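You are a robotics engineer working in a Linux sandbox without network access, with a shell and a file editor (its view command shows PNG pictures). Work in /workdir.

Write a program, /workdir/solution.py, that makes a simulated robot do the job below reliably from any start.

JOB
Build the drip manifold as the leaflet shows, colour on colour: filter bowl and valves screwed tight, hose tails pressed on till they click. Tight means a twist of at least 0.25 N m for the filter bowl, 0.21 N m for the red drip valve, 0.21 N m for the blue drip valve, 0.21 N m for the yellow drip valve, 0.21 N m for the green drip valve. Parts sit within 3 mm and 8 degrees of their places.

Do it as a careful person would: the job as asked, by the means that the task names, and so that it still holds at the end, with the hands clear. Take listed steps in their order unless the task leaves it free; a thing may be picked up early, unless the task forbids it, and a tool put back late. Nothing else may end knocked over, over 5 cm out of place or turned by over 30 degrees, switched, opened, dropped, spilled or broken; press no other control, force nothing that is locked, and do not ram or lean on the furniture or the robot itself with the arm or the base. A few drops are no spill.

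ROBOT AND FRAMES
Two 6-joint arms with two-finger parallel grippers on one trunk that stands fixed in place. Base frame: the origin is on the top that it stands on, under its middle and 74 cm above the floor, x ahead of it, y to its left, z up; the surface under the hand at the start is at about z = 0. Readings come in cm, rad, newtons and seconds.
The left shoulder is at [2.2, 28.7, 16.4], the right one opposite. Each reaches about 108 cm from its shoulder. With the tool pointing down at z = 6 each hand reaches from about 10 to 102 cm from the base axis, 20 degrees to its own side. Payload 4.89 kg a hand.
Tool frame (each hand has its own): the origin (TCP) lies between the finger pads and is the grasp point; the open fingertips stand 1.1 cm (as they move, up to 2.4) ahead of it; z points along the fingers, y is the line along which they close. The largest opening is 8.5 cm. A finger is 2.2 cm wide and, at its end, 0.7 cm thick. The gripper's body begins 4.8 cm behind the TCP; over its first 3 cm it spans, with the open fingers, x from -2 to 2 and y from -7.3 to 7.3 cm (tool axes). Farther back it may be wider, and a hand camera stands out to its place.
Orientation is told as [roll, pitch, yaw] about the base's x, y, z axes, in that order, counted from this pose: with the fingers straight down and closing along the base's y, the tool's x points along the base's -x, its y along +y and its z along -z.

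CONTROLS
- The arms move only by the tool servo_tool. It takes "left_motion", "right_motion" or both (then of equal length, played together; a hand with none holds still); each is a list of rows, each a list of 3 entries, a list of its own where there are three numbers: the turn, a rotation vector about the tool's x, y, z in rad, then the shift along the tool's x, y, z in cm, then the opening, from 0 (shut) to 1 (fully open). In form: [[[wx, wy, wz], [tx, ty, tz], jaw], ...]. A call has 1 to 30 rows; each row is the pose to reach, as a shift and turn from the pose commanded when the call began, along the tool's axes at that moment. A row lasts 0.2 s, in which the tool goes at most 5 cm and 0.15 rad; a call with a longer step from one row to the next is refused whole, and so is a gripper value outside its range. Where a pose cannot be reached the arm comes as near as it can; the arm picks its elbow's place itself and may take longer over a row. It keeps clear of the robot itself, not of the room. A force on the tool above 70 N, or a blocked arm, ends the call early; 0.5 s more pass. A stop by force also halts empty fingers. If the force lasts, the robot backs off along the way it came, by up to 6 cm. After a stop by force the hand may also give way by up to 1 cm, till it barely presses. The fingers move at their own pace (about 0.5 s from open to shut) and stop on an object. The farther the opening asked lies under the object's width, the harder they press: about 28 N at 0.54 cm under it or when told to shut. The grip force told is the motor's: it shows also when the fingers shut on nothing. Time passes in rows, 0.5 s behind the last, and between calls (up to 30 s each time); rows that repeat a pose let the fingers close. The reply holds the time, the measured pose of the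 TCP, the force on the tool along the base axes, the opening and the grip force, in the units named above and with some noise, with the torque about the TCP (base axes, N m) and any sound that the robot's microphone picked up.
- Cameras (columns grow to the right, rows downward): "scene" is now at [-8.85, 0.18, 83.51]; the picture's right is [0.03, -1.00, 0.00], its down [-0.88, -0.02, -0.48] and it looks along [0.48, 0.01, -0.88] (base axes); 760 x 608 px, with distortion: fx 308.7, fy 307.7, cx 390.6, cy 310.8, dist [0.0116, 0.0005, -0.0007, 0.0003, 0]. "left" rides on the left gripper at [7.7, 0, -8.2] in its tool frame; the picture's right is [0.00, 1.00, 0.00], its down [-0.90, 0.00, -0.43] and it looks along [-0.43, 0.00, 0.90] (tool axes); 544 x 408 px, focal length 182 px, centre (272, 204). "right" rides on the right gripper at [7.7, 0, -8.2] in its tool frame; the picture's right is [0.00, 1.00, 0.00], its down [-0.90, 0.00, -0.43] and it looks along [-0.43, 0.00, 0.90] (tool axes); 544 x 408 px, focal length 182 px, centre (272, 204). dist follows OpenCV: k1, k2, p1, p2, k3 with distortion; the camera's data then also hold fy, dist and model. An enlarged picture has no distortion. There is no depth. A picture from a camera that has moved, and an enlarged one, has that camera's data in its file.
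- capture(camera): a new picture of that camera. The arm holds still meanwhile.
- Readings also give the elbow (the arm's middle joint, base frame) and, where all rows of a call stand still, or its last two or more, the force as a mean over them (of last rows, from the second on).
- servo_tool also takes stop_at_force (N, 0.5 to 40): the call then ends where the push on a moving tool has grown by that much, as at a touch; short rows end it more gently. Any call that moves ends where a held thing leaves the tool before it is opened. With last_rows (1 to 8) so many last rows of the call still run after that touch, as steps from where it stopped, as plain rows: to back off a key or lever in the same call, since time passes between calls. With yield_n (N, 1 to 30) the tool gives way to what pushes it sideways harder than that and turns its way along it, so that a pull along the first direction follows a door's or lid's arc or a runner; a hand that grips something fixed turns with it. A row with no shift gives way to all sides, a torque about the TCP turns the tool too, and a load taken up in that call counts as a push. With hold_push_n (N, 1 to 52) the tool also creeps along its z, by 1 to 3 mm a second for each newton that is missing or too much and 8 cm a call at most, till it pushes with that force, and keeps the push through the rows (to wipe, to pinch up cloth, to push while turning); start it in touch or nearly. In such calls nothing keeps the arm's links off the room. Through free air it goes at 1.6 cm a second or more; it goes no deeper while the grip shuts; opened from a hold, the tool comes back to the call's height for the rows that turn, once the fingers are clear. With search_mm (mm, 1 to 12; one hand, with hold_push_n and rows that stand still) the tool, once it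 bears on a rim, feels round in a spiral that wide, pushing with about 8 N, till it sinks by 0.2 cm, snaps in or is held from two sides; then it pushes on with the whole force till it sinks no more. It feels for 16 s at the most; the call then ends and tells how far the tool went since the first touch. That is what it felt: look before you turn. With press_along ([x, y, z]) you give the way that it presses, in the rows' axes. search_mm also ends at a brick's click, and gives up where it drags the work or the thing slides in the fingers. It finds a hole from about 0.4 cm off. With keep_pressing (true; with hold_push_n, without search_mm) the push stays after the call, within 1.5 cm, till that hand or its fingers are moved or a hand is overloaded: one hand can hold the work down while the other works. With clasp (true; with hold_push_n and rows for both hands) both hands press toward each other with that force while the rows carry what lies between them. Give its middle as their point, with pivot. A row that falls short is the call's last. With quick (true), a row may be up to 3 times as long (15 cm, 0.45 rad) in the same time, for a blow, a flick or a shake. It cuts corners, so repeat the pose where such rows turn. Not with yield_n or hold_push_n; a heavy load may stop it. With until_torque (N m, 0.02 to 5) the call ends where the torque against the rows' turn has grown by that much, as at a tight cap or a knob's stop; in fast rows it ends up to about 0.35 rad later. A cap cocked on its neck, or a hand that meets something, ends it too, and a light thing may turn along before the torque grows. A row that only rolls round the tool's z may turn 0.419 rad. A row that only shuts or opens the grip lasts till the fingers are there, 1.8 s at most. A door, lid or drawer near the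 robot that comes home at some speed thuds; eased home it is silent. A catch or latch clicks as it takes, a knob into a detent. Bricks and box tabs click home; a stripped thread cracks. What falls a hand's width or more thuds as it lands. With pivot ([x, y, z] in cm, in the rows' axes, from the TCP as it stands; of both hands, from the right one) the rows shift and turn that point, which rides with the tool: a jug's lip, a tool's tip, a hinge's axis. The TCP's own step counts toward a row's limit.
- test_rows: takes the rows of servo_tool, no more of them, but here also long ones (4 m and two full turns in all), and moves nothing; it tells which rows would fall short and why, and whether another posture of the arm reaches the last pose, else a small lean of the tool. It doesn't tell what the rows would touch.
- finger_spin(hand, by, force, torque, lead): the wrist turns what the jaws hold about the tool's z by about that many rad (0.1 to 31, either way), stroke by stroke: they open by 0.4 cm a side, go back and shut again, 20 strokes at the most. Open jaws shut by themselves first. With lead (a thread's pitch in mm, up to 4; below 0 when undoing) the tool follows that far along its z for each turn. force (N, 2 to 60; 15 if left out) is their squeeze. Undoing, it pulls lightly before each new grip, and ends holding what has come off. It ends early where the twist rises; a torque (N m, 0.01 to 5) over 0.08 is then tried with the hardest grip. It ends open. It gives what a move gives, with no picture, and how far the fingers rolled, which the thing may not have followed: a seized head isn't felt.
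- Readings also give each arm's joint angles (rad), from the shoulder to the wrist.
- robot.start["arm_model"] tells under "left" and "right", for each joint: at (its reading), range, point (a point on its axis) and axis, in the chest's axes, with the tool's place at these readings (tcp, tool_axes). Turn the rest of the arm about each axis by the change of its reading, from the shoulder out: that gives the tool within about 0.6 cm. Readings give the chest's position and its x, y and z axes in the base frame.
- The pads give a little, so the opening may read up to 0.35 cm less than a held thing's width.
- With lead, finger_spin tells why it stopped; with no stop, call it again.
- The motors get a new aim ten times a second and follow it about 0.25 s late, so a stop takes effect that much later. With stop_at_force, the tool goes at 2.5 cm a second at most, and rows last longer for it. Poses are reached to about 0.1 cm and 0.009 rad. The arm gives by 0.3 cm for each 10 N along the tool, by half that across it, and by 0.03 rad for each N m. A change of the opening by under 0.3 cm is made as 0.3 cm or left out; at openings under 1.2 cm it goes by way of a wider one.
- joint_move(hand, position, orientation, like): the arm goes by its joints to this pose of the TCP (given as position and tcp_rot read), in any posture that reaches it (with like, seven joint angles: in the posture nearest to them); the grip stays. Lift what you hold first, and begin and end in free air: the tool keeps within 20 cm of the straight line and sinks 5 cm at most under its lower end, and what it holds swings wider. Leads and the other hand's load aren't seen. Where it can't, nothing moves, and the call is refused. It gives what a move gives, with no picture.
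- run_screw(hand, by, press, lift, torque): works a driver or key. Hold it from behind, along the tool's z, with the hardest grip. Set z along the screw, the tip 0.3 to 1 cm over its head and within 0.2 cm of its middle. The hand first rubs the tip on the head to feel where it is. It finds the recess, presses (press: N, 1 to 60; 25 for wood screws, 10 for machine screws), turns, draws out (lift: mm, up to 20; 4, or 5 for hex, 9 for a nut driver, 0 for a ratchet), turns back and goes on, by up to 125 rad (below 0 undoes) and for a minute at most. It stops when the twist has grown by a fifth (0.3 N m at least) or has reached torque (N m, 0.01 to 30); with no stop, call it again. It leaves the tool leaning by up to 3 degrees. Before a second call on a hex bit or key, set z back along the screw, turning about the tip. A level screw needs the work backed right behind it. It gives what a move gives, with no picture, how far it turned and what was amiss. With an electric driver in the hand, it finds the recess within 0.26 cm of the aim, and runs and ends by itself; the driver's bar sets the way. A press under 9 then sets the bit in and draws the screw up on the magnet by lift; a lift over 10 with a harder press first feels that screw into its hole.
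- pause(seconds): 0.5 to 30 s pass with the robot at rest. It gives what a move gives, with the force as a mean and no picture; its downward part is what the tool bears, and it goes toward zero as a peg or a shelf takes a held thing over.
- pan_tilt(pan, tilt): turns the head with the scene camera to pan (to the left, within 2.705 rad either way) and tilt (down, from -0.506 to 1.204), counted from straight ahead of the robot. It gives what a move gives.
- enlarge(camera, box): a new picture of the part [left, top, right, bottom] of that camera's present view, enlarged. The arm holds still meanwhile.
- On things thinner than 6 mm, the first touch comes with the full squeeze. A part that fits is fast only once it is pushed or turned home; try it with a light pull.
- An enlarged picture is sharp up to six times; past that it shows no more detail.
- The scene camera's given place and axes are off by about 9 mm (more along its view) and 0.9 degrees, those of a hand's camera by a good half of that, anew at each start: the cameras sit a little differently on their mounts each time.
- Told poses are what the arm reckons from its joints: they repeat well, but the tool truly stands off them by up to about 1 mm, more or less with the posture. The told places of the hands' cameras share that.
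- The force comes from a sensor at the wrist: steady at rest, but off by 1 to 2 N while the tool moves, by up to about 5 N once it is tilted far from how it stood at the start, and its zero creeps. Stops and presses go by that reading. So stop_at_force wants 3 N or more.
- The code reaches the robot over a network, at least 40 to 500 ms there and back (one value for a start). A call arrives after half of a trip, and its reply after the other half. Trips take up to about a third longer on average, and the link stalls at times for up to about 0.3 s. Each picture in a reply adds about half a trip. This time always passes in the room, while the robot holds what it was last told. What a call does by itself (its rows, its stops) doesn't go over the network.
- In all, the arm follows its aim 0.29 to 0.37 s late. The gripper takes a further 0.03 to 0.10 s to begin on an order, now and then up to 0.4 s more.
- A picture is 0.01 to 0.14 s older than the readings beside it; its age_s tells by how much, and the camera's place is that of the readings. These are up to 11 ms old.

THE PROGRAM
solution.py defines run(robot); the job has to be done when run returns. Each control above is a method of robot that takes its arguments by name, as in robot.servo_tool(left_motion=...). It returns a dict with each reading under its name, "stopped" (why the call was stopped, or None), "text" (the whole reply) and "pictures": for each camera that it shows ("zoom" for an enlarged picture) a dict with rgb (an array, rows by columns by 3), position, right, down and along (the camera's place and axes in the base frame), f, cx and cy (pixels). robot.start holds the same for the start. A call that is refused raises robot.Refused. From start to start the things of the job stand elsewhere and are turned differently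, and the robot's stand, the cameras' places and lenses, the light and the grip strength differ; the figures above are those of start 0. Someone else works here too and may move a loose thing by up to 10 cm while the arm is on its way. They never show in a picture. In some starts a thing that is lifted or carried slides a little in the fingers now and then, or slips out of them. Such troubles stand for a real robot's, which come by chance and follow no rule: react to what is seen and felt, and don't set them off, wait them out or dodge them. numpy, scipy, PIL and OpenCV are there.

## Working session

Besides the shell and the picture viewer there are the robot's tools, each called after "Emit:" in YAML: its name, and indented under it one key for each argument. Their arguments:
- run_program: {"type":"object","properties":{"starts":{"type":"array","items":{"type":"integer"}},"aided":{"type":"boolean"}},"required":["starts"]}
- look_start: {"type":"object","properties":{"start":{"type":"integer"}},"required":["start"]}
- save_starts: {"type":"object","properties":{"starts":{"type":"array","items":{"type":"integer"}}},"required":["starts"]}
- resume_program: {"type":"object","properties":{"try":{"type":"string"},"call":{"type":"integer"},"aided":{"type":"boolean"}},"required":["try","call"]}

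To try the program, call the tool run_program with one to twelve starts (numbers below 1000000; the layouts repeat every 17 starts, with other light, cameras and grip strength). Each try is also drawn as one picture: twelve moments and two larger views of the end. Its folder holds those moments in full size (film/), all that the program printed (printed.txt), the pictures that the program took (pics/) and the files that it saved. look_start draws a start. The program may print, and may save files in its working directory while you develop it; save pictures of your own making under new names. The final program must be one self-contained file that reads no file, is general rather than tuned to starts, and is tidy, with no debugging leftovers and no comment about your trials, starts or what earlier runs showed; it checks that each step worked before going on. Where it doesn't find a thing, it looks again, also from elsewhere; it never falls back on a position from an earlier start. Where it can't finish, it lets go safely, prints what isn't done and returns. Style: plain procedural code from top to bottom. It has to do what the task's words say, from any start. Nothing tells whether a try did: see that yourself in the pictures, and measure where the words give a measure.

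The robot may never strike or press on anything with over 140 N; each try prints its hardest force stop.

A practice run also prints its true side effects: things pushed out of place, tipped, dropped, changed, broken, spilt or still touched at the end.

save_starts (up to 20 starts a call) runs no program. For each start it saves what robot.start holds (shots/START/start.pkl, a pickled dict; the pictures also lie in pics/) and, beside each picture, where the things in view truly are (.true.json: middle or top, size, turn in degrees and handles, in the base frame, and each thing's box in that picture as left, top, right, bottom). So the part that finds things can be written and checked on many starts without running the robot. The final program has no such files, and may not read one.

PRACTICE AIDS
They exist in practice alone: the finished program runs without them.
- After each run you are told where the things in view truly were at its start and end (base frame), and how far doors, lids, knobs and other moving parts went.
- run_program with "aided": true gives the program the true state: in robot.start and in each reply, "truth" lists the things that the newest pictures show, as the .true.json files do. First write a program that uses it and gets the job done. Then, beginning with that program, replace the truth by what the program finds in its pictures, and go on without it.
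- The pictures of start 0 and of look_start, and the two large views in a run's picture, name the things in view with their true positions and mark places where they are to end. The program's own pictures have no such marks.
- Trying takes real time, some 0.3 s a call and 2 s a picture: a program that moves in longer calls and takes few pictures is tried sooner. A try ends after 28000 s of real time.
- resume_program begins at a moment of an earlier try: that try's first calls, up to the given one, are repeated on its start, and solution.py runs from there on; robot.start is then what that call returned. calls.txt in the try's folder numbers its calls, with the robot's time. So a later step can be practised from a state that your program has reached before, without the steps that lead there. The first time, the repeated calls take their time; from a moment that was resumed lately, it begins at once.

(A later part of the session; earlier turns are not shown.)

View /workdir/pics/a.png

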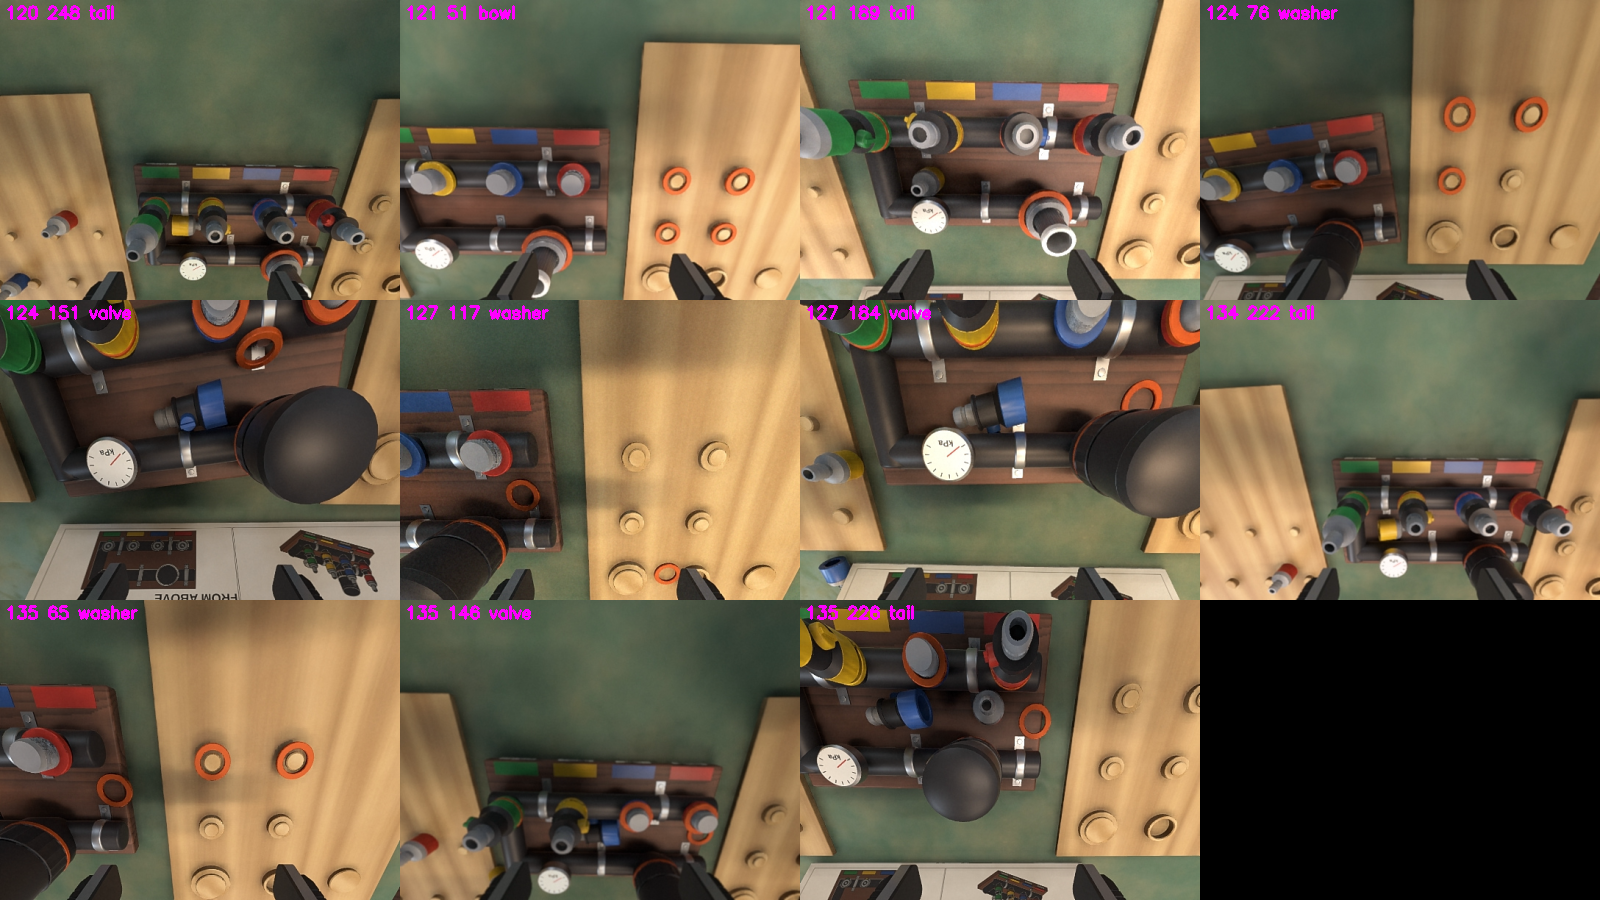

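```bash
cd /workdir; cat dev/build.sh; dev/build.sh 3400; wc -l solution.py src/*
```

```text
#!/bin/bash
# usage: build.sh [LIMIT]   (without LIMIT: the clean program)
cd /workdir
python3 - <<'PY'
import glob
open('solution.py','w').write('\n\n\n'.join(open(f).read().strip('\n') for f in sorted(glob.glob('src/[a-y]_*.py')))+'\n')
PY
if [ -n "$1" ]; then echo "LIMIT=$1; STOP_AFTER=${2:-99}" >> solution.py; cat dev/debug.py >> solution.py; fi
python3 -m py_compile solution.py && wc -l solution.py
1765 solution.py
  1765 solution.py
   251 src/a_shapes.py
   177 src/b_edges.py
   210 src/c_find.py
   202 src/d_move.py
   289 src/e_plan.py
   551 src/f_job.py
  3445 total
```

```bash
cd /workdir; cat src/f_job.py
```

```text
# ---------------------------------------------------------------- looking round

SURVEY_Z = 32
SURVEYS = (((54, 51), (54, 31), (54, 10), (38, 10), (38, 31), (38, 51)),
           ((46, 60), (62, 58), (62, 40), (46, 40), (46, 20), (46, 0), (28, 0), (28, 22), (33, 40), (28, 60)))


def park():
    move(raised(tool_pose(), SURVEY_Z))
    move(upright_pose((38, 52 * SIDES[state.hand], SURVEY_Z), 0))


def use(hand):
    """Makes that hand the one at work; the other waits at its side of the table."""
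    if hand != state.hand:
        park()
    state.hand = hand


def use_hand_for(place):
    """Takes the hand on that side, or the other if the place lies too near the first one's base."""
    hand, other = sorted(SIDES, reverse=bool(place[1] < (5 if state.hand == "left" else 18)))
    own, far = (np.linalg.norm(place[:2] - state.bases[one]) for one in (hand, other))
    use(other if own < KEEP_OUT + 1 and far < ARM_REACH - 4 else hand)


def view_from(place, z, box=WIDE):
    """A view with the TCP over the place, at that height if there is room."""
    pose = upright_pose(off_base(np.r_[np.clip(place[0], 22, 64), place[1], z], KEEP_OUT, ARM_REACH), 0)
    travel(raised(pose, clear_height([pose])) if z < SURVEY_Z else pose)
    command("pause", seconds=0.5)
    return look(box)


def survey(places):
    """Views of the whole table, each half by its own hand."""
    views = {}
    for hand in sorted(SIDES, key=lambda hand: hand != state.hand):
        use(hand)
        views[hand] = [view_from((x, y * SIDES[hand]), SURVEY_Z, NARROW) for x, y in places]
    return views


def calibrate_camera():
    """Finds how the hand's camera sits on its mount, from views of the board on three sides."""
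    for z in (18, 21):
        centre, views = state.board["origin"], []
        move(upright_pose(centre + [3, 0, SURVEY_Z], 0))
        for yaw in np.array([-1.6, 0, 1.6]) * SIDES[state.hand]:
            move(upright_pose(centre + turn(yaw * UP) @ [3, 0, z], yaw))
            command("pause", seconds=0.5)
            views.append(look())
        board, fix, support = calibrate(detect_board(views[-1:], []) or state.board, views)
        if support > 0.55:
            state.board, state.fixes[state.hand] = board, fix
            return
    raise Setback("the board is not clearly seen")


def take_stock(views):
    """Updates the loose parts that the views show, and looks in them for those that are lost."""
    for part in state.loose:
        showing = [view for view in views if in_picture(view, skin(part)).mean() > 0.9]
        if part["likeness"] and len(showing) > 1:
            anew = refined(part, showing)
            if anew["likeness"] > SURE:
                part.update(anew)
            elif anew["likeness"] < UNLIKE:
                part["likeness"] = 0
    lost, known = ([part for part in state.loose if bool(part["likeness"]) == sure] for sure in (False, True))
    scenery = scenery_of(state.board, state.leaflet) + [skin(part) for part in known]
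    found = detect_parts(views, [name_of(part) for part in lost], scenery, known + fittings(state.board) + state.mirages)
    for part in lost:
        index = next((i for i, one in enumerate(found) if name_of(one) == name_of(part)), None)
        if index is not None:
            part.update(found.pop(index))


def get_bearings(places):
    """Finds the board, the leaflet, the parts and the free table."""
    views = survey(places)
    state.board = detect_board(sum(views.values(), []), [])
    if not state.board:
        raise Setback("the board is not in sight")
    for hand in reversed(list(views)):
        use(hand)
        calibrate_camera()
    views = [corrected(view, state.fixes[hand]) for hand in views for view in views[hand]]
    state.leaflet = detect_leaflet(views)
    if not state.leaflet:
        raise Setback("the leaflet is not in sight")
    state.loose = [dict(solid(kind, colour, -50 * UP, np.eye(3)), likeness=0) for kind, colour, _ in steps()]
    take_stock(views)
    state.bare = bare_table(views)


def search(part, effort):
    """Looks for a lost part round its last place, and with more effort over the whole table."""
    if effort == 0 and part["origin"][2] > -10:
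        use_hand_for(part["origin"])
        take_stock([view_from(part["origin"] + offset, 26) for offset in ((10, -9, 0), (10, 9, 0), (-2, 9, 0), (-2, -9, 0))])
    elif effort < 3:
        take_stock(sum(survey(SURVEYS[effort % 2 - 1]).values(), []))
        state.mirages = []


def inspect(part):
    """Measures a part from close by; if in doubt, from more sides and with a fresh search."""
    place = middle(part)
    use_hand_for(place)
    views = [view_from(place + offset, place[2] + 11) for offset in ((2, -8, 0), (2, 8, 0))]
    best = refined(part, views, thorough=True)
    if best["likeness"] > SURE + 0.03 and can_rest(best):
        part.update(best)
    else:
        views += [view_from(place + offset, place[2] + 11) for offset in ((9, 1, 0), (-4, 1, 0))]
        best, part["likeness"] = refined(part, views, thorough=True), 0
    take_stock(views)
    if best["likeness"] > max(LIKELY, part["likeness"]) and can_rest(best):
        part.update(best)
    if part["kind"] == "valve":
        part["lever"] = lever_direction(part, views)


def locate(name):
    """A loose part of that name, measured from close by."""
    part = min((part for part in state.loose if name_of(part) == name), key=lambda part: part["likeness"])
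    efforts = iter(range(6))
    for _ in range(6):
        if not part["likeness"]:
            search(part, next(efforts))
            continue
        expected = dict(part)
        inspect(part)
        if not part["likeness"]:
            state.mirages.append(expected)
        elif np.linalg.norm(middle(part) - middle(expected)) < 3:
            return part
    raise Setback("it is nowhere to be seen")


def check_board(unfinished=()):
    """Measures the board's place anew, since work on it shifts it; unfinished parts hide some of it."""
    def edges_of(board, eye):
        return board_outline(dict(board, mounted=[*board["mounted"], *unfinished]), eye)

    command("pause", seconds=0.5)
    back, board = tool_pose(), state.board
    for _ in range(3):
        view = look(WIDE)
        board = fit(board, edges_of, [view], FLAT, (0.6, 0.4, 0.3, 0.2, 0.15, 0.15), board["origin"])
        if edge_support(view, *edges_of(board, view["eye"])) > 0.55:
            state.board = board
            return
        views = [view_from(state.board["origin"] + (6, aside, 0), SURVEY_Z) for aside in (-6, 6)]
        board = detect_board(views, state.board["mounted"]) or state.board
        back, state.board = compose(board, relative(state.board, back)), board
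        travel(back)
    raise Setback("the board is not clearly seen")


def check_grip():
    """Measures how the part sits in the fingers; it may have slid or swivelled there."""
    if state.held["kind"] in RINGS and reading("finger_gap") < 0.5:
        # It has flipped over and lies flat between the pads.
        state.held.update(origin=np.array([0, -0.18, 4.5 if state.held["kind"] == "seal" else 1.4]), axes=turn([-np.pi / 2, 0, 0]))
        return
    pose, hinge = tool_pose(), np.eye(3)[0 if state.held["kind"] == "seal" else 1]
    part, pivot = compose(pose, state.held), backed(pose, -2 if state.held["kind"] in RINGS else -1.5)["origin"]
    view = look_at(skin(part), 1.2)
    view["free"] = view["whole"]
    reaches, tight, loose = (0.3, 0.2, 0.15, 0.1, 0.1), np.r_[0.3, 0.03, 0.08, 0.01 + 0.02 * hinge], np.r_[1, 0.03, 1, 0.01 + 0.2 * hinge]
    if part["kind"] in RINGS:
        tight = loose = [0.3, 0.05, 0.08 if part["kind"] == "seal" else 1, 0.2, 0.1, 0.01]
    best = rated(fit(part, outline, [view], tight, reaches, pivot, pose["axes"]), [view])
    shifts, needed = grid(span(-1.2, 1.2, 0.15), [0], span(-1.5, 1.5, 0.15) * loose[2]) @ pose["axes"].T, best["likeness"] + 0.1
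    for tilt in np.linspace(-0.75, 0.75, 11) if best["likeness"] < 0.75 else ():
        slid = moved(part, 0, tilt * pose["axes"] @ hinge, pivot)
        slid = moved(slid, shifts[shift_scores(view, slid, shifts).argmax()])
        slid = rated(fit(slid, outline, [view], loose, reaches, pivot, pose["axes"]), [view])
        if slid["likeness"] > max(needed, best["likeness"]):
            best = slid
    state.held = relative(pose, best)


# ---------------------------------------------------------------- handling

# For each kind of part, the height of its bottom as it meets its place, as it rests there, and once home.
HEIGHTS = {"screen": (7.64, 6.2, 6.2), "seal": (11.6, 6.2, 6.2), "bowl": (7.64, 7.2, 6.6),
           "washer": (7.88, 6.24, 6.24), "valve": (7.88, 7.1, 6.6), "tail": (12.4, 10.8, 10.6)}
# The twist that is aimed at in tightening, and the least that counts when the fingers slip sooner.
TWISTS = {"bowl": (0.48, 0.36), "valve": (0.38, 0.29)}


def steps():
    """Kind, colour and place on the board of each part, in the leaflet's order."""
    order = [("screen", "white", HEAD), ("seal", "orange", HEAD), ("bowl", "black", HEAD)]
    order += [("washer", "orange", port) for port in PORTS]
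    order += [(kind, colour, port) for kind in ("valve", "tail") for colour, port in zip(state.board["colours"], PORTS)]
    return [(kind, colour, (*place[:2], HEIGHTS[kind][2])) for kind, colour, place in order]


def place_of(step, z):
    return to_world(state.board, (*step[2][:2], z))


def reach_round(part, ways):
    """Brings the open fingers round the part, with a last look on the way; returns the grasp."""
    grasp = plan_grasp(part, ways)
    pose, width, gap = grasp["pose"], grasp["width"], grasp["gap"]
    travel(backed(pose, HOVER), gap)
    command("pause", seconds=0.5)
    view = look_at(skin(part), 1.5)
    anew = fit(part, outline, [view], [0.4, 0.4, 0.03, 1e-3, 1e-3, 1e-3], (0.4, 0.3, 0.2, 0.15, 0.1), middle(part))
    if likeness(view, anew) < UNLIKE:
        part["likeness"] = 0
        raise Setback("it is no longer where it was")
    pose = moved(pose, middle(anew) - middle(part))
    part.update(anew)
    move(backed(pose, HOVER - 2))
    touched = move(backed(pose, 1), guard=6)
    if not touched:
        settle(backed(pose, 1))
        touched = move(pose, guard=4, step=0.2)
    if touched:
        # The fingertips swing forward as they close, so they need that much room.
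        move(backed(tool_pose(), tip_ahead(width) - tip_ahead(gap) + (0 if part["kind"] in RINGS else 0.1)))
    return dict(grasp, short=np.linalg.norm(tool_pose()["origin"] - pose["origin"]))


def ease_off(seal):
    """Lifts the seal half off its peg, which leaves no room for a finger inside it.

    The ring folds up under the least squeeze, so the fingers close only till they feel it.
    Returns False if the fingers find that it lies flat on something instead.
    """
    if reach_round(seal, rim_grasps)["short"] > 0.4:
        move(backed(tool_pose(), HOVER))
        return False
    for gap in 2 * SHAPES["seal"]["radius"] - 0.04 * np.arange(1, 9):
        set_gap(gap + 0.4)
        set_gap(gap)
        if reading("finger_force") > 0.55:
            break
    lifted, heights = backed(tool_pose(), 1), height_map(without=seal)
    way = min(np.outer((1, -1), lifted["axes"][:, 0]), key=lambda way: max(3, heights[near(seal["origin"] + 3 * way, 3)].max()))
    state.tried.append(lifted["axes"])
    follow([lifted, lifted, moved(lifted, 1.1 * way), moved(lifted, 2.2 * way)])
    seal.update(moved(seal, 1.2 * way))
    let_go(7)
    return True


def pick(part):
    """Grips the part and lifts it clear."""
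    grasp = reach_round(part, wall_grasps if part["kind"] == "seal" else grasps)
    state.tried.append(grasp["pose"]["axes"])
    if grasp["short"] > (0.8 if part["kind"] in RINGS else max(grasp["depth"], 0.3)):
        state.bumps += [to_world(tool_pose(), box_points(tip, 0.3)) for tip in finger_boxes(reading("finger_gap"))[::5]]
        raise Setback("something is in the way of the fingers")
    if abs(set_gap(0) - grasp["width"]) > 0.45:
        set_gap(grasp["gap"])
        raise Setback("the fingers missed it")
    state.loose = [other for other in state.loose if other is not part]
    state.held = relative(tool_pose(), solid(*name_of(part), part["origin"], part["axes"]))
    aside = middle(state.held)[1]
    state.held = moved(state.held, np.array([0, np.sign(aside) * SEAL_WALL * (part["kind"] == "seal") - aside, 0]))
    move(moved(tool_pose(), 3 * UP), step=0.8)
    if heights_of([leaflet_points(state.leaflet)])[cells(skin(part))].any():
        move(backed(tool_pose(), 7), step=1)
    state.tried, state.bumps = [], []


def let_go(distance):
    """Opens the fingers a little and draws them back."""
    set_gap(reading("finger_gap") + 0.9)
    move(backed(tool_pose(), distance), step=2)


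def set_down():
    """Leaves the held part on a free spot of the table."""
    state.placed = False
    check_grip()
    pose = plan_set_down()
    travel(moved(pose, 4 * UP))
    if not move(moved(pose, UP), guard=4):
        move(moved(pose, -UP), guard=4, step=0.2)
    state.loose.append(dict(compose(tool_pose(), state.held), likeness=LIKELY))
    let_go(7)


def held_slant():
    return angle_between(state.held["axes"][:, 2], -UP)


def fetch(name):
    """Takes a part so that it points along the fingers; one that lies is stood up first."""
    for _ in range(6):
        part = locate(name)
        on_peg = name[0] == "seal" and part["origin"][2] > 1.3 and angle_between(part["axes"][:, 2], UP) < 0.15
        if on_peg and ease_off(part):
            continue
        pick(part)
        if held_slant() < END_ON:
            return
        set_down()
    raise Setback("it cannot be taken the right way up")


def held_height():
    return compose(tool_pose(), state.held)["origin"][2]


def lower_onto(step, axes):
    """Lowers the held part from above its place; returns whether it is ready to be let go."""
    kind, (entry, rest, _) = step[0], HEIGHTS[step[0]]
    above = pose_holding(place_of(step, entry + 0.6), axes)
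    if move(above, guard=5):
        return False
    settle(above)
    if kind == "seal":
        # The finger inside the ring has no room beside the screen, so the ring slides down by itself.
        return True
    if not move(pose_holding(place_of(step, rest - 0.9), axes), guard=4, step=0.15):
        return False
    slack = 0.9 if kind == "washer" else 0.25
    if held_height() > rest + slack:
        servo(still_rows(3, 0), hold_push_n=6, search_mm=4, press_along=[float(v) for v in -above["axes"][2]])
    return held_height() < rest + 1.4 * slack


def put_on(step):
    """Carries the held part to its place, lowers it and lets go of it."""
    kind, (entry, rest, _) = step[0], HEIGHTS[step[0]]
    hover = entry + {"seal": 3, "bowl": 7}.get(kind, 5)
    for _ in range(3):
        axes = plan_placing(place_of(step, entry if kind == "seal" else rest))
        travel(pose_holding(place_of(step, hover), axes))
        state.placed = True
        check_board()
        check_grip()
        if held_slant() > END_ON + 0.1 or abs(reading("finger_gap") - GRIPS[kind][0]) > 0.45:
            raise Setback("it has shifted in the fingers")
        state.tried.append(axes)
        move(pose_holding(place_of(step, hover - 1.5), axes))
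        if lower_onto(step, axes):
            let_go(4 if kind == "seal" else 8)
            return
        move(moved(tool_pose(), (hover - held_height()) * UP), step=1)
    raise Setback("it does not go onto its place")


def seat_ring(step, ring):
    """Brings down a ring that is stuck on the thread.

    If it hangs askew, one finger pushes its low side in and wipes that upward. Then both fingertips push it home.
    """
    (inner, _), outer = SHAPES[step[0]]["profile"][0], SHAPES[step[0]]["radius"]
    low, wide, narrow = unit(ring["axes"][:, 2] * (1, 1, 0)), 2 * outer + 1.6, 2 * inner + 0.3
    below = place_of(step, step[2][2] - 0.3 + tip_ahead(wide))
    poses = [upright_pose(below, np.arctan2(low[1], low[0]) + yaw) for yaw in YAWS]
    pose = plan_on_board(below, poses, [40 * (pose["axes"][:, 0] @ low) ** 2 for pose in poses], wide)
    travel(backed(pose, 7), wide)
    if angle_between(ring["axes"][:, 2], UP) > 0.3 and not move(pose, guard=4):
        inward = -0.98 * np.sign(pose["axes"][:, 1] @ low) * pose["axes"][:, 1]
        corners = [moved(pose, shift) for shift in (0, inward, inward + 1.8 * UP, 2.8 * UP)]
        follow([one for a, b in zip(corners, corners[1:]) for one in line(a, b, 0.2)], guard=12)
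    pose = dict(pose, origin=place_of(step, step[2][2] + 0.5 + tip_ahead(narrow)))
    move(backed(pose, 2.5))
    set_gap(narrow)
    move(pose, guard=6, step=0.2)
    let_go(8)


def seen_on_place(step, height):
    """The part as it shows on its place: level at about that height or, if it is a ring, askew."""
    check_board([(*step[:2], HEAD + height * UP)] if step[0] == "bowl" else [])
    place, radius = place_of(step, height), SHAPES[step[0]]["radius"]
    beside = [one for one in fittings(state.board) if np.linalg.norm(one["origin"][:2] - place[:2]) < 1]
    level = dict(solid(*step[:2], place, np.eye(3)), beside=beside)
    guesses = [(moved(level, rise * UP), [0.02, 0.02, 1, 0.02, 0.02, 1e-3]) for rise in (0, 0.6, 1.3)]
    for way in circle(1, 0, 8) if step[0] in RINGS else ():
        askew = moved(level, UP + 0.15 * radius * way, 0.4 * np.cross(UP, way), place)
        guesses.append((askew, [0.2, 0.2, 0.3 if step[0] == "seal" else 0.03, 0.1, 0.1, 1e-3]))
    views = [look_at(skin(level) + 0.6 * UP, 2)]
    for aside in (-7, 7) if step[0] == "seal" else ():
        travel(upright_pose(place + (0, aside, 11), 0))
        command("pause", seconds=0.5)
        views.append(look_at(skin(level) + 0.6 * UP, 2))
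    return max((rated(fit(guess, outline, views, freedom, (0.4, 0.3, 0.2, 0.15, 0.1), guess["origin"]), views)
                for guess, freedom in guesses), key=lambda part: part["likeness"] - 0.05 * (part["origin"][2] > height + 0.5))


def height_on_place(step, expected):
    """The height at which the part sits on its place; one that sits badly counts as loose again."""
    ring = step[0] in RINGS
    for count in range(4 if ring else 2):
        if count and ring:
            seat_ring(step, part)
        elif count:
            travel(upright_pose(place_of(step, tool_pose()["origin"][2]), heading(tool_pose())))
        part = seen_on_place(step, expected)
        shows = part["likeness"] > 0.45
        if shows and part["origin"][2] < HEIGHTS[step[0]][1] + 0.35:
            return part["origin"][2]
    if not (ring and shows):
        state.placed = False
        state.loose.append(dict(part, beside=[], likeness=part["likeness"] * shows))
    raise Setback("it does not sit on its place")


def regrip(goal, width):
    """Lets go of a screwed part, winds the wrist back by half a turn and grips again.

    Returns what the sensor reads for no twist at all.
    """
    set_gap(width + 0.8)
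    pose = tool_pose()
    twist = attitude(pose)[1]
    back = np.pi if twist + np.pi < MAX_TWIST else 0
    rolls = [dict(pose, axes=pose["axes"] @ turn(-angle * UP)) for angle in np.arange(1, 9) * np.pi / 8 if back]
    follow(rolls + [upright_pose(goal, heading(pose) + twist + back)] * 3)
    no_twist = reading("torque")[2]
    if set_gap(0) < width - 0.45:
        raise Setback("the fingers missed it")
    return no_twist


def room_to_turn():
    return attitude(tool_pose())[1] + MAX_TWIST


def stroke():
    """Turns the gripped part clockwise by up to half a turn; returns whether it resisted."""
    count = int(np.clip(room_to_turn() * 12 / np.pi, 1, 12))
    rows = [row(k * np.pi / 12 * UP, (0, 0, 0), 0) for k in range(1, count + 1)]
    return "torque" in (servo(rows, hold_push_n=5, until_torque=0.1)["stopped"] or "")


def tighten(aim, no_twist):
    """Turns on in small steps, pressing the board to the table; returns the greatest twist felt at rest."""
    twist = 0
    for count in range(14):
        if twist > aim or room_to_turn() < -0.05 or (count > 3 and twist < 0.1):
            break
        servo([row(angle * UP, (0, 0, 0), 0) for angle in (0, 0.03, 0.06)], hold_push_n=10)
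        twist = max(twist, reading("torque")[2] - no_twist)
    return twist


def screw_tight(step):
    """Screws the part down in half turns till it resists, and tightens it."""
    (width, height), (aim, least), pose = GRIPS[step[0]], TWISTS[step[0]], tool_pose()
    goal = place_of(step, step[2][2] + height + tip_ahead(width) - 0.6)
    pose = upright_pose(goal, heading(pose) + attitude(pose)[1])
    move(backed(pose, 6), width + 0.8)
    if move(pose, guard=6):
        raise Setback("something is in the way of the fingers")
    for _ in range(11):
        no_twist = regrip(goal, width)
        if stroke() and tighten(aim, no_twist) > least:
            let_go(8)
            return
    raise Setback("it does not get tight")


def press_home(step):
    """Presses on the top of the hose tail with shut fingers till it clicks."""
    pose = tool_pose()
    top = place_of(step, HEIGHTS["tail"][1] + SHAPES["tail"]["height"] + tip_ahead(0))
    pose = upright_pose(top, heading(pose) + attitude(pose)[1])
    move(backed(pose, 3))
    set_gap(0)
    for push in (36, 50):
        move(backed(pose, 1))
        settle(backed(pose, 1))
        if move(backed(pose, -0.8), guard=4, step=0.25):
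            servo(still_rows(8, 0), hold_push_n=push)
        move(backed(pose, 5))
        if "snap" in state.sounds or "click" in state.sounds:
            set_gap(FULL_GAP)
            return
    raise Setback("it does not click")


def mount(step):
    """Fetches one part, puts it on and fastens it, with a look at it after each."""
    kind, (_, rest, home) = step[0], HEIGHTS[step[0]]
    if state.held:
        set_down()
    if not state.placed:
        fetch(step[:2])
        state.sounds = ""
        put_on(step)
    height = height_on_place(step, rest)
    if rest != home:
        press_home(step) if kind == "tail" else screw_tight(step)
        height = height_on_place(step, home)
    if height > home + 0.35:
        raise Setback("it sits too high")
    state.board["mounted"].append(step)


def back_off():
    """After a setback: notes a dropped part as lost and takes the fingers out of the way."""
    command("pause", seconds=1)
    if state.held and fingers_empty():
        if not state.placed:
            state.loose.append(dict(solid(*name_of(state.held), tool_pose()["origin"] * (1, 1, 0), np.eye(3)), likeness=0))
        state.held = None
    if not state.held:
        let_go(float(np.clip(clear_height([tool_pose()]) - tool_pose()["origin"][2], 0, HOVER)))


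def attempt(task, argument, tries):
    """Runs a task till it works out, at most that many times; returns whether it did."""
    for count in range(tries):
        try:
            if count:
                back_off()
            task(argument)
            return True
        except (Setback, state.robot.Refused, ValueError, cv2.error) as setback:
            print(f"Setback: {setback}")
    return False


def withdraw(_):
    """Puts down whatever is still held and takes the hand away."""
    back_off()
    if state.held:
        set_down()
    park()


def run(robot):
    begin(robot)
    for hand in SIDES:
        use(hand)
    if not any(attempt(get_bearings, places, 1) for places in SURVEYS * 2):
        attempt(withdraw, None, 2)
        print("Not done: the whole manifold, since the board or the leaflet was not found.")
        return
    for step in steps():
        print(f"Mounting the {step[1]} {step[0]}.")
        state.tried, state.bumps, state.placed = [], [], False
        if not attempt(mount, step, 7):
            break
    attempt(withdraw, None, 3)
    missing = [f"{colour} {kind}" for kind, colour, _ in steps()[len(state.board["mounted"]):]]
    print(f"Not done: {', '.join(missing)}." if missing else "The manifold is built.")
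```

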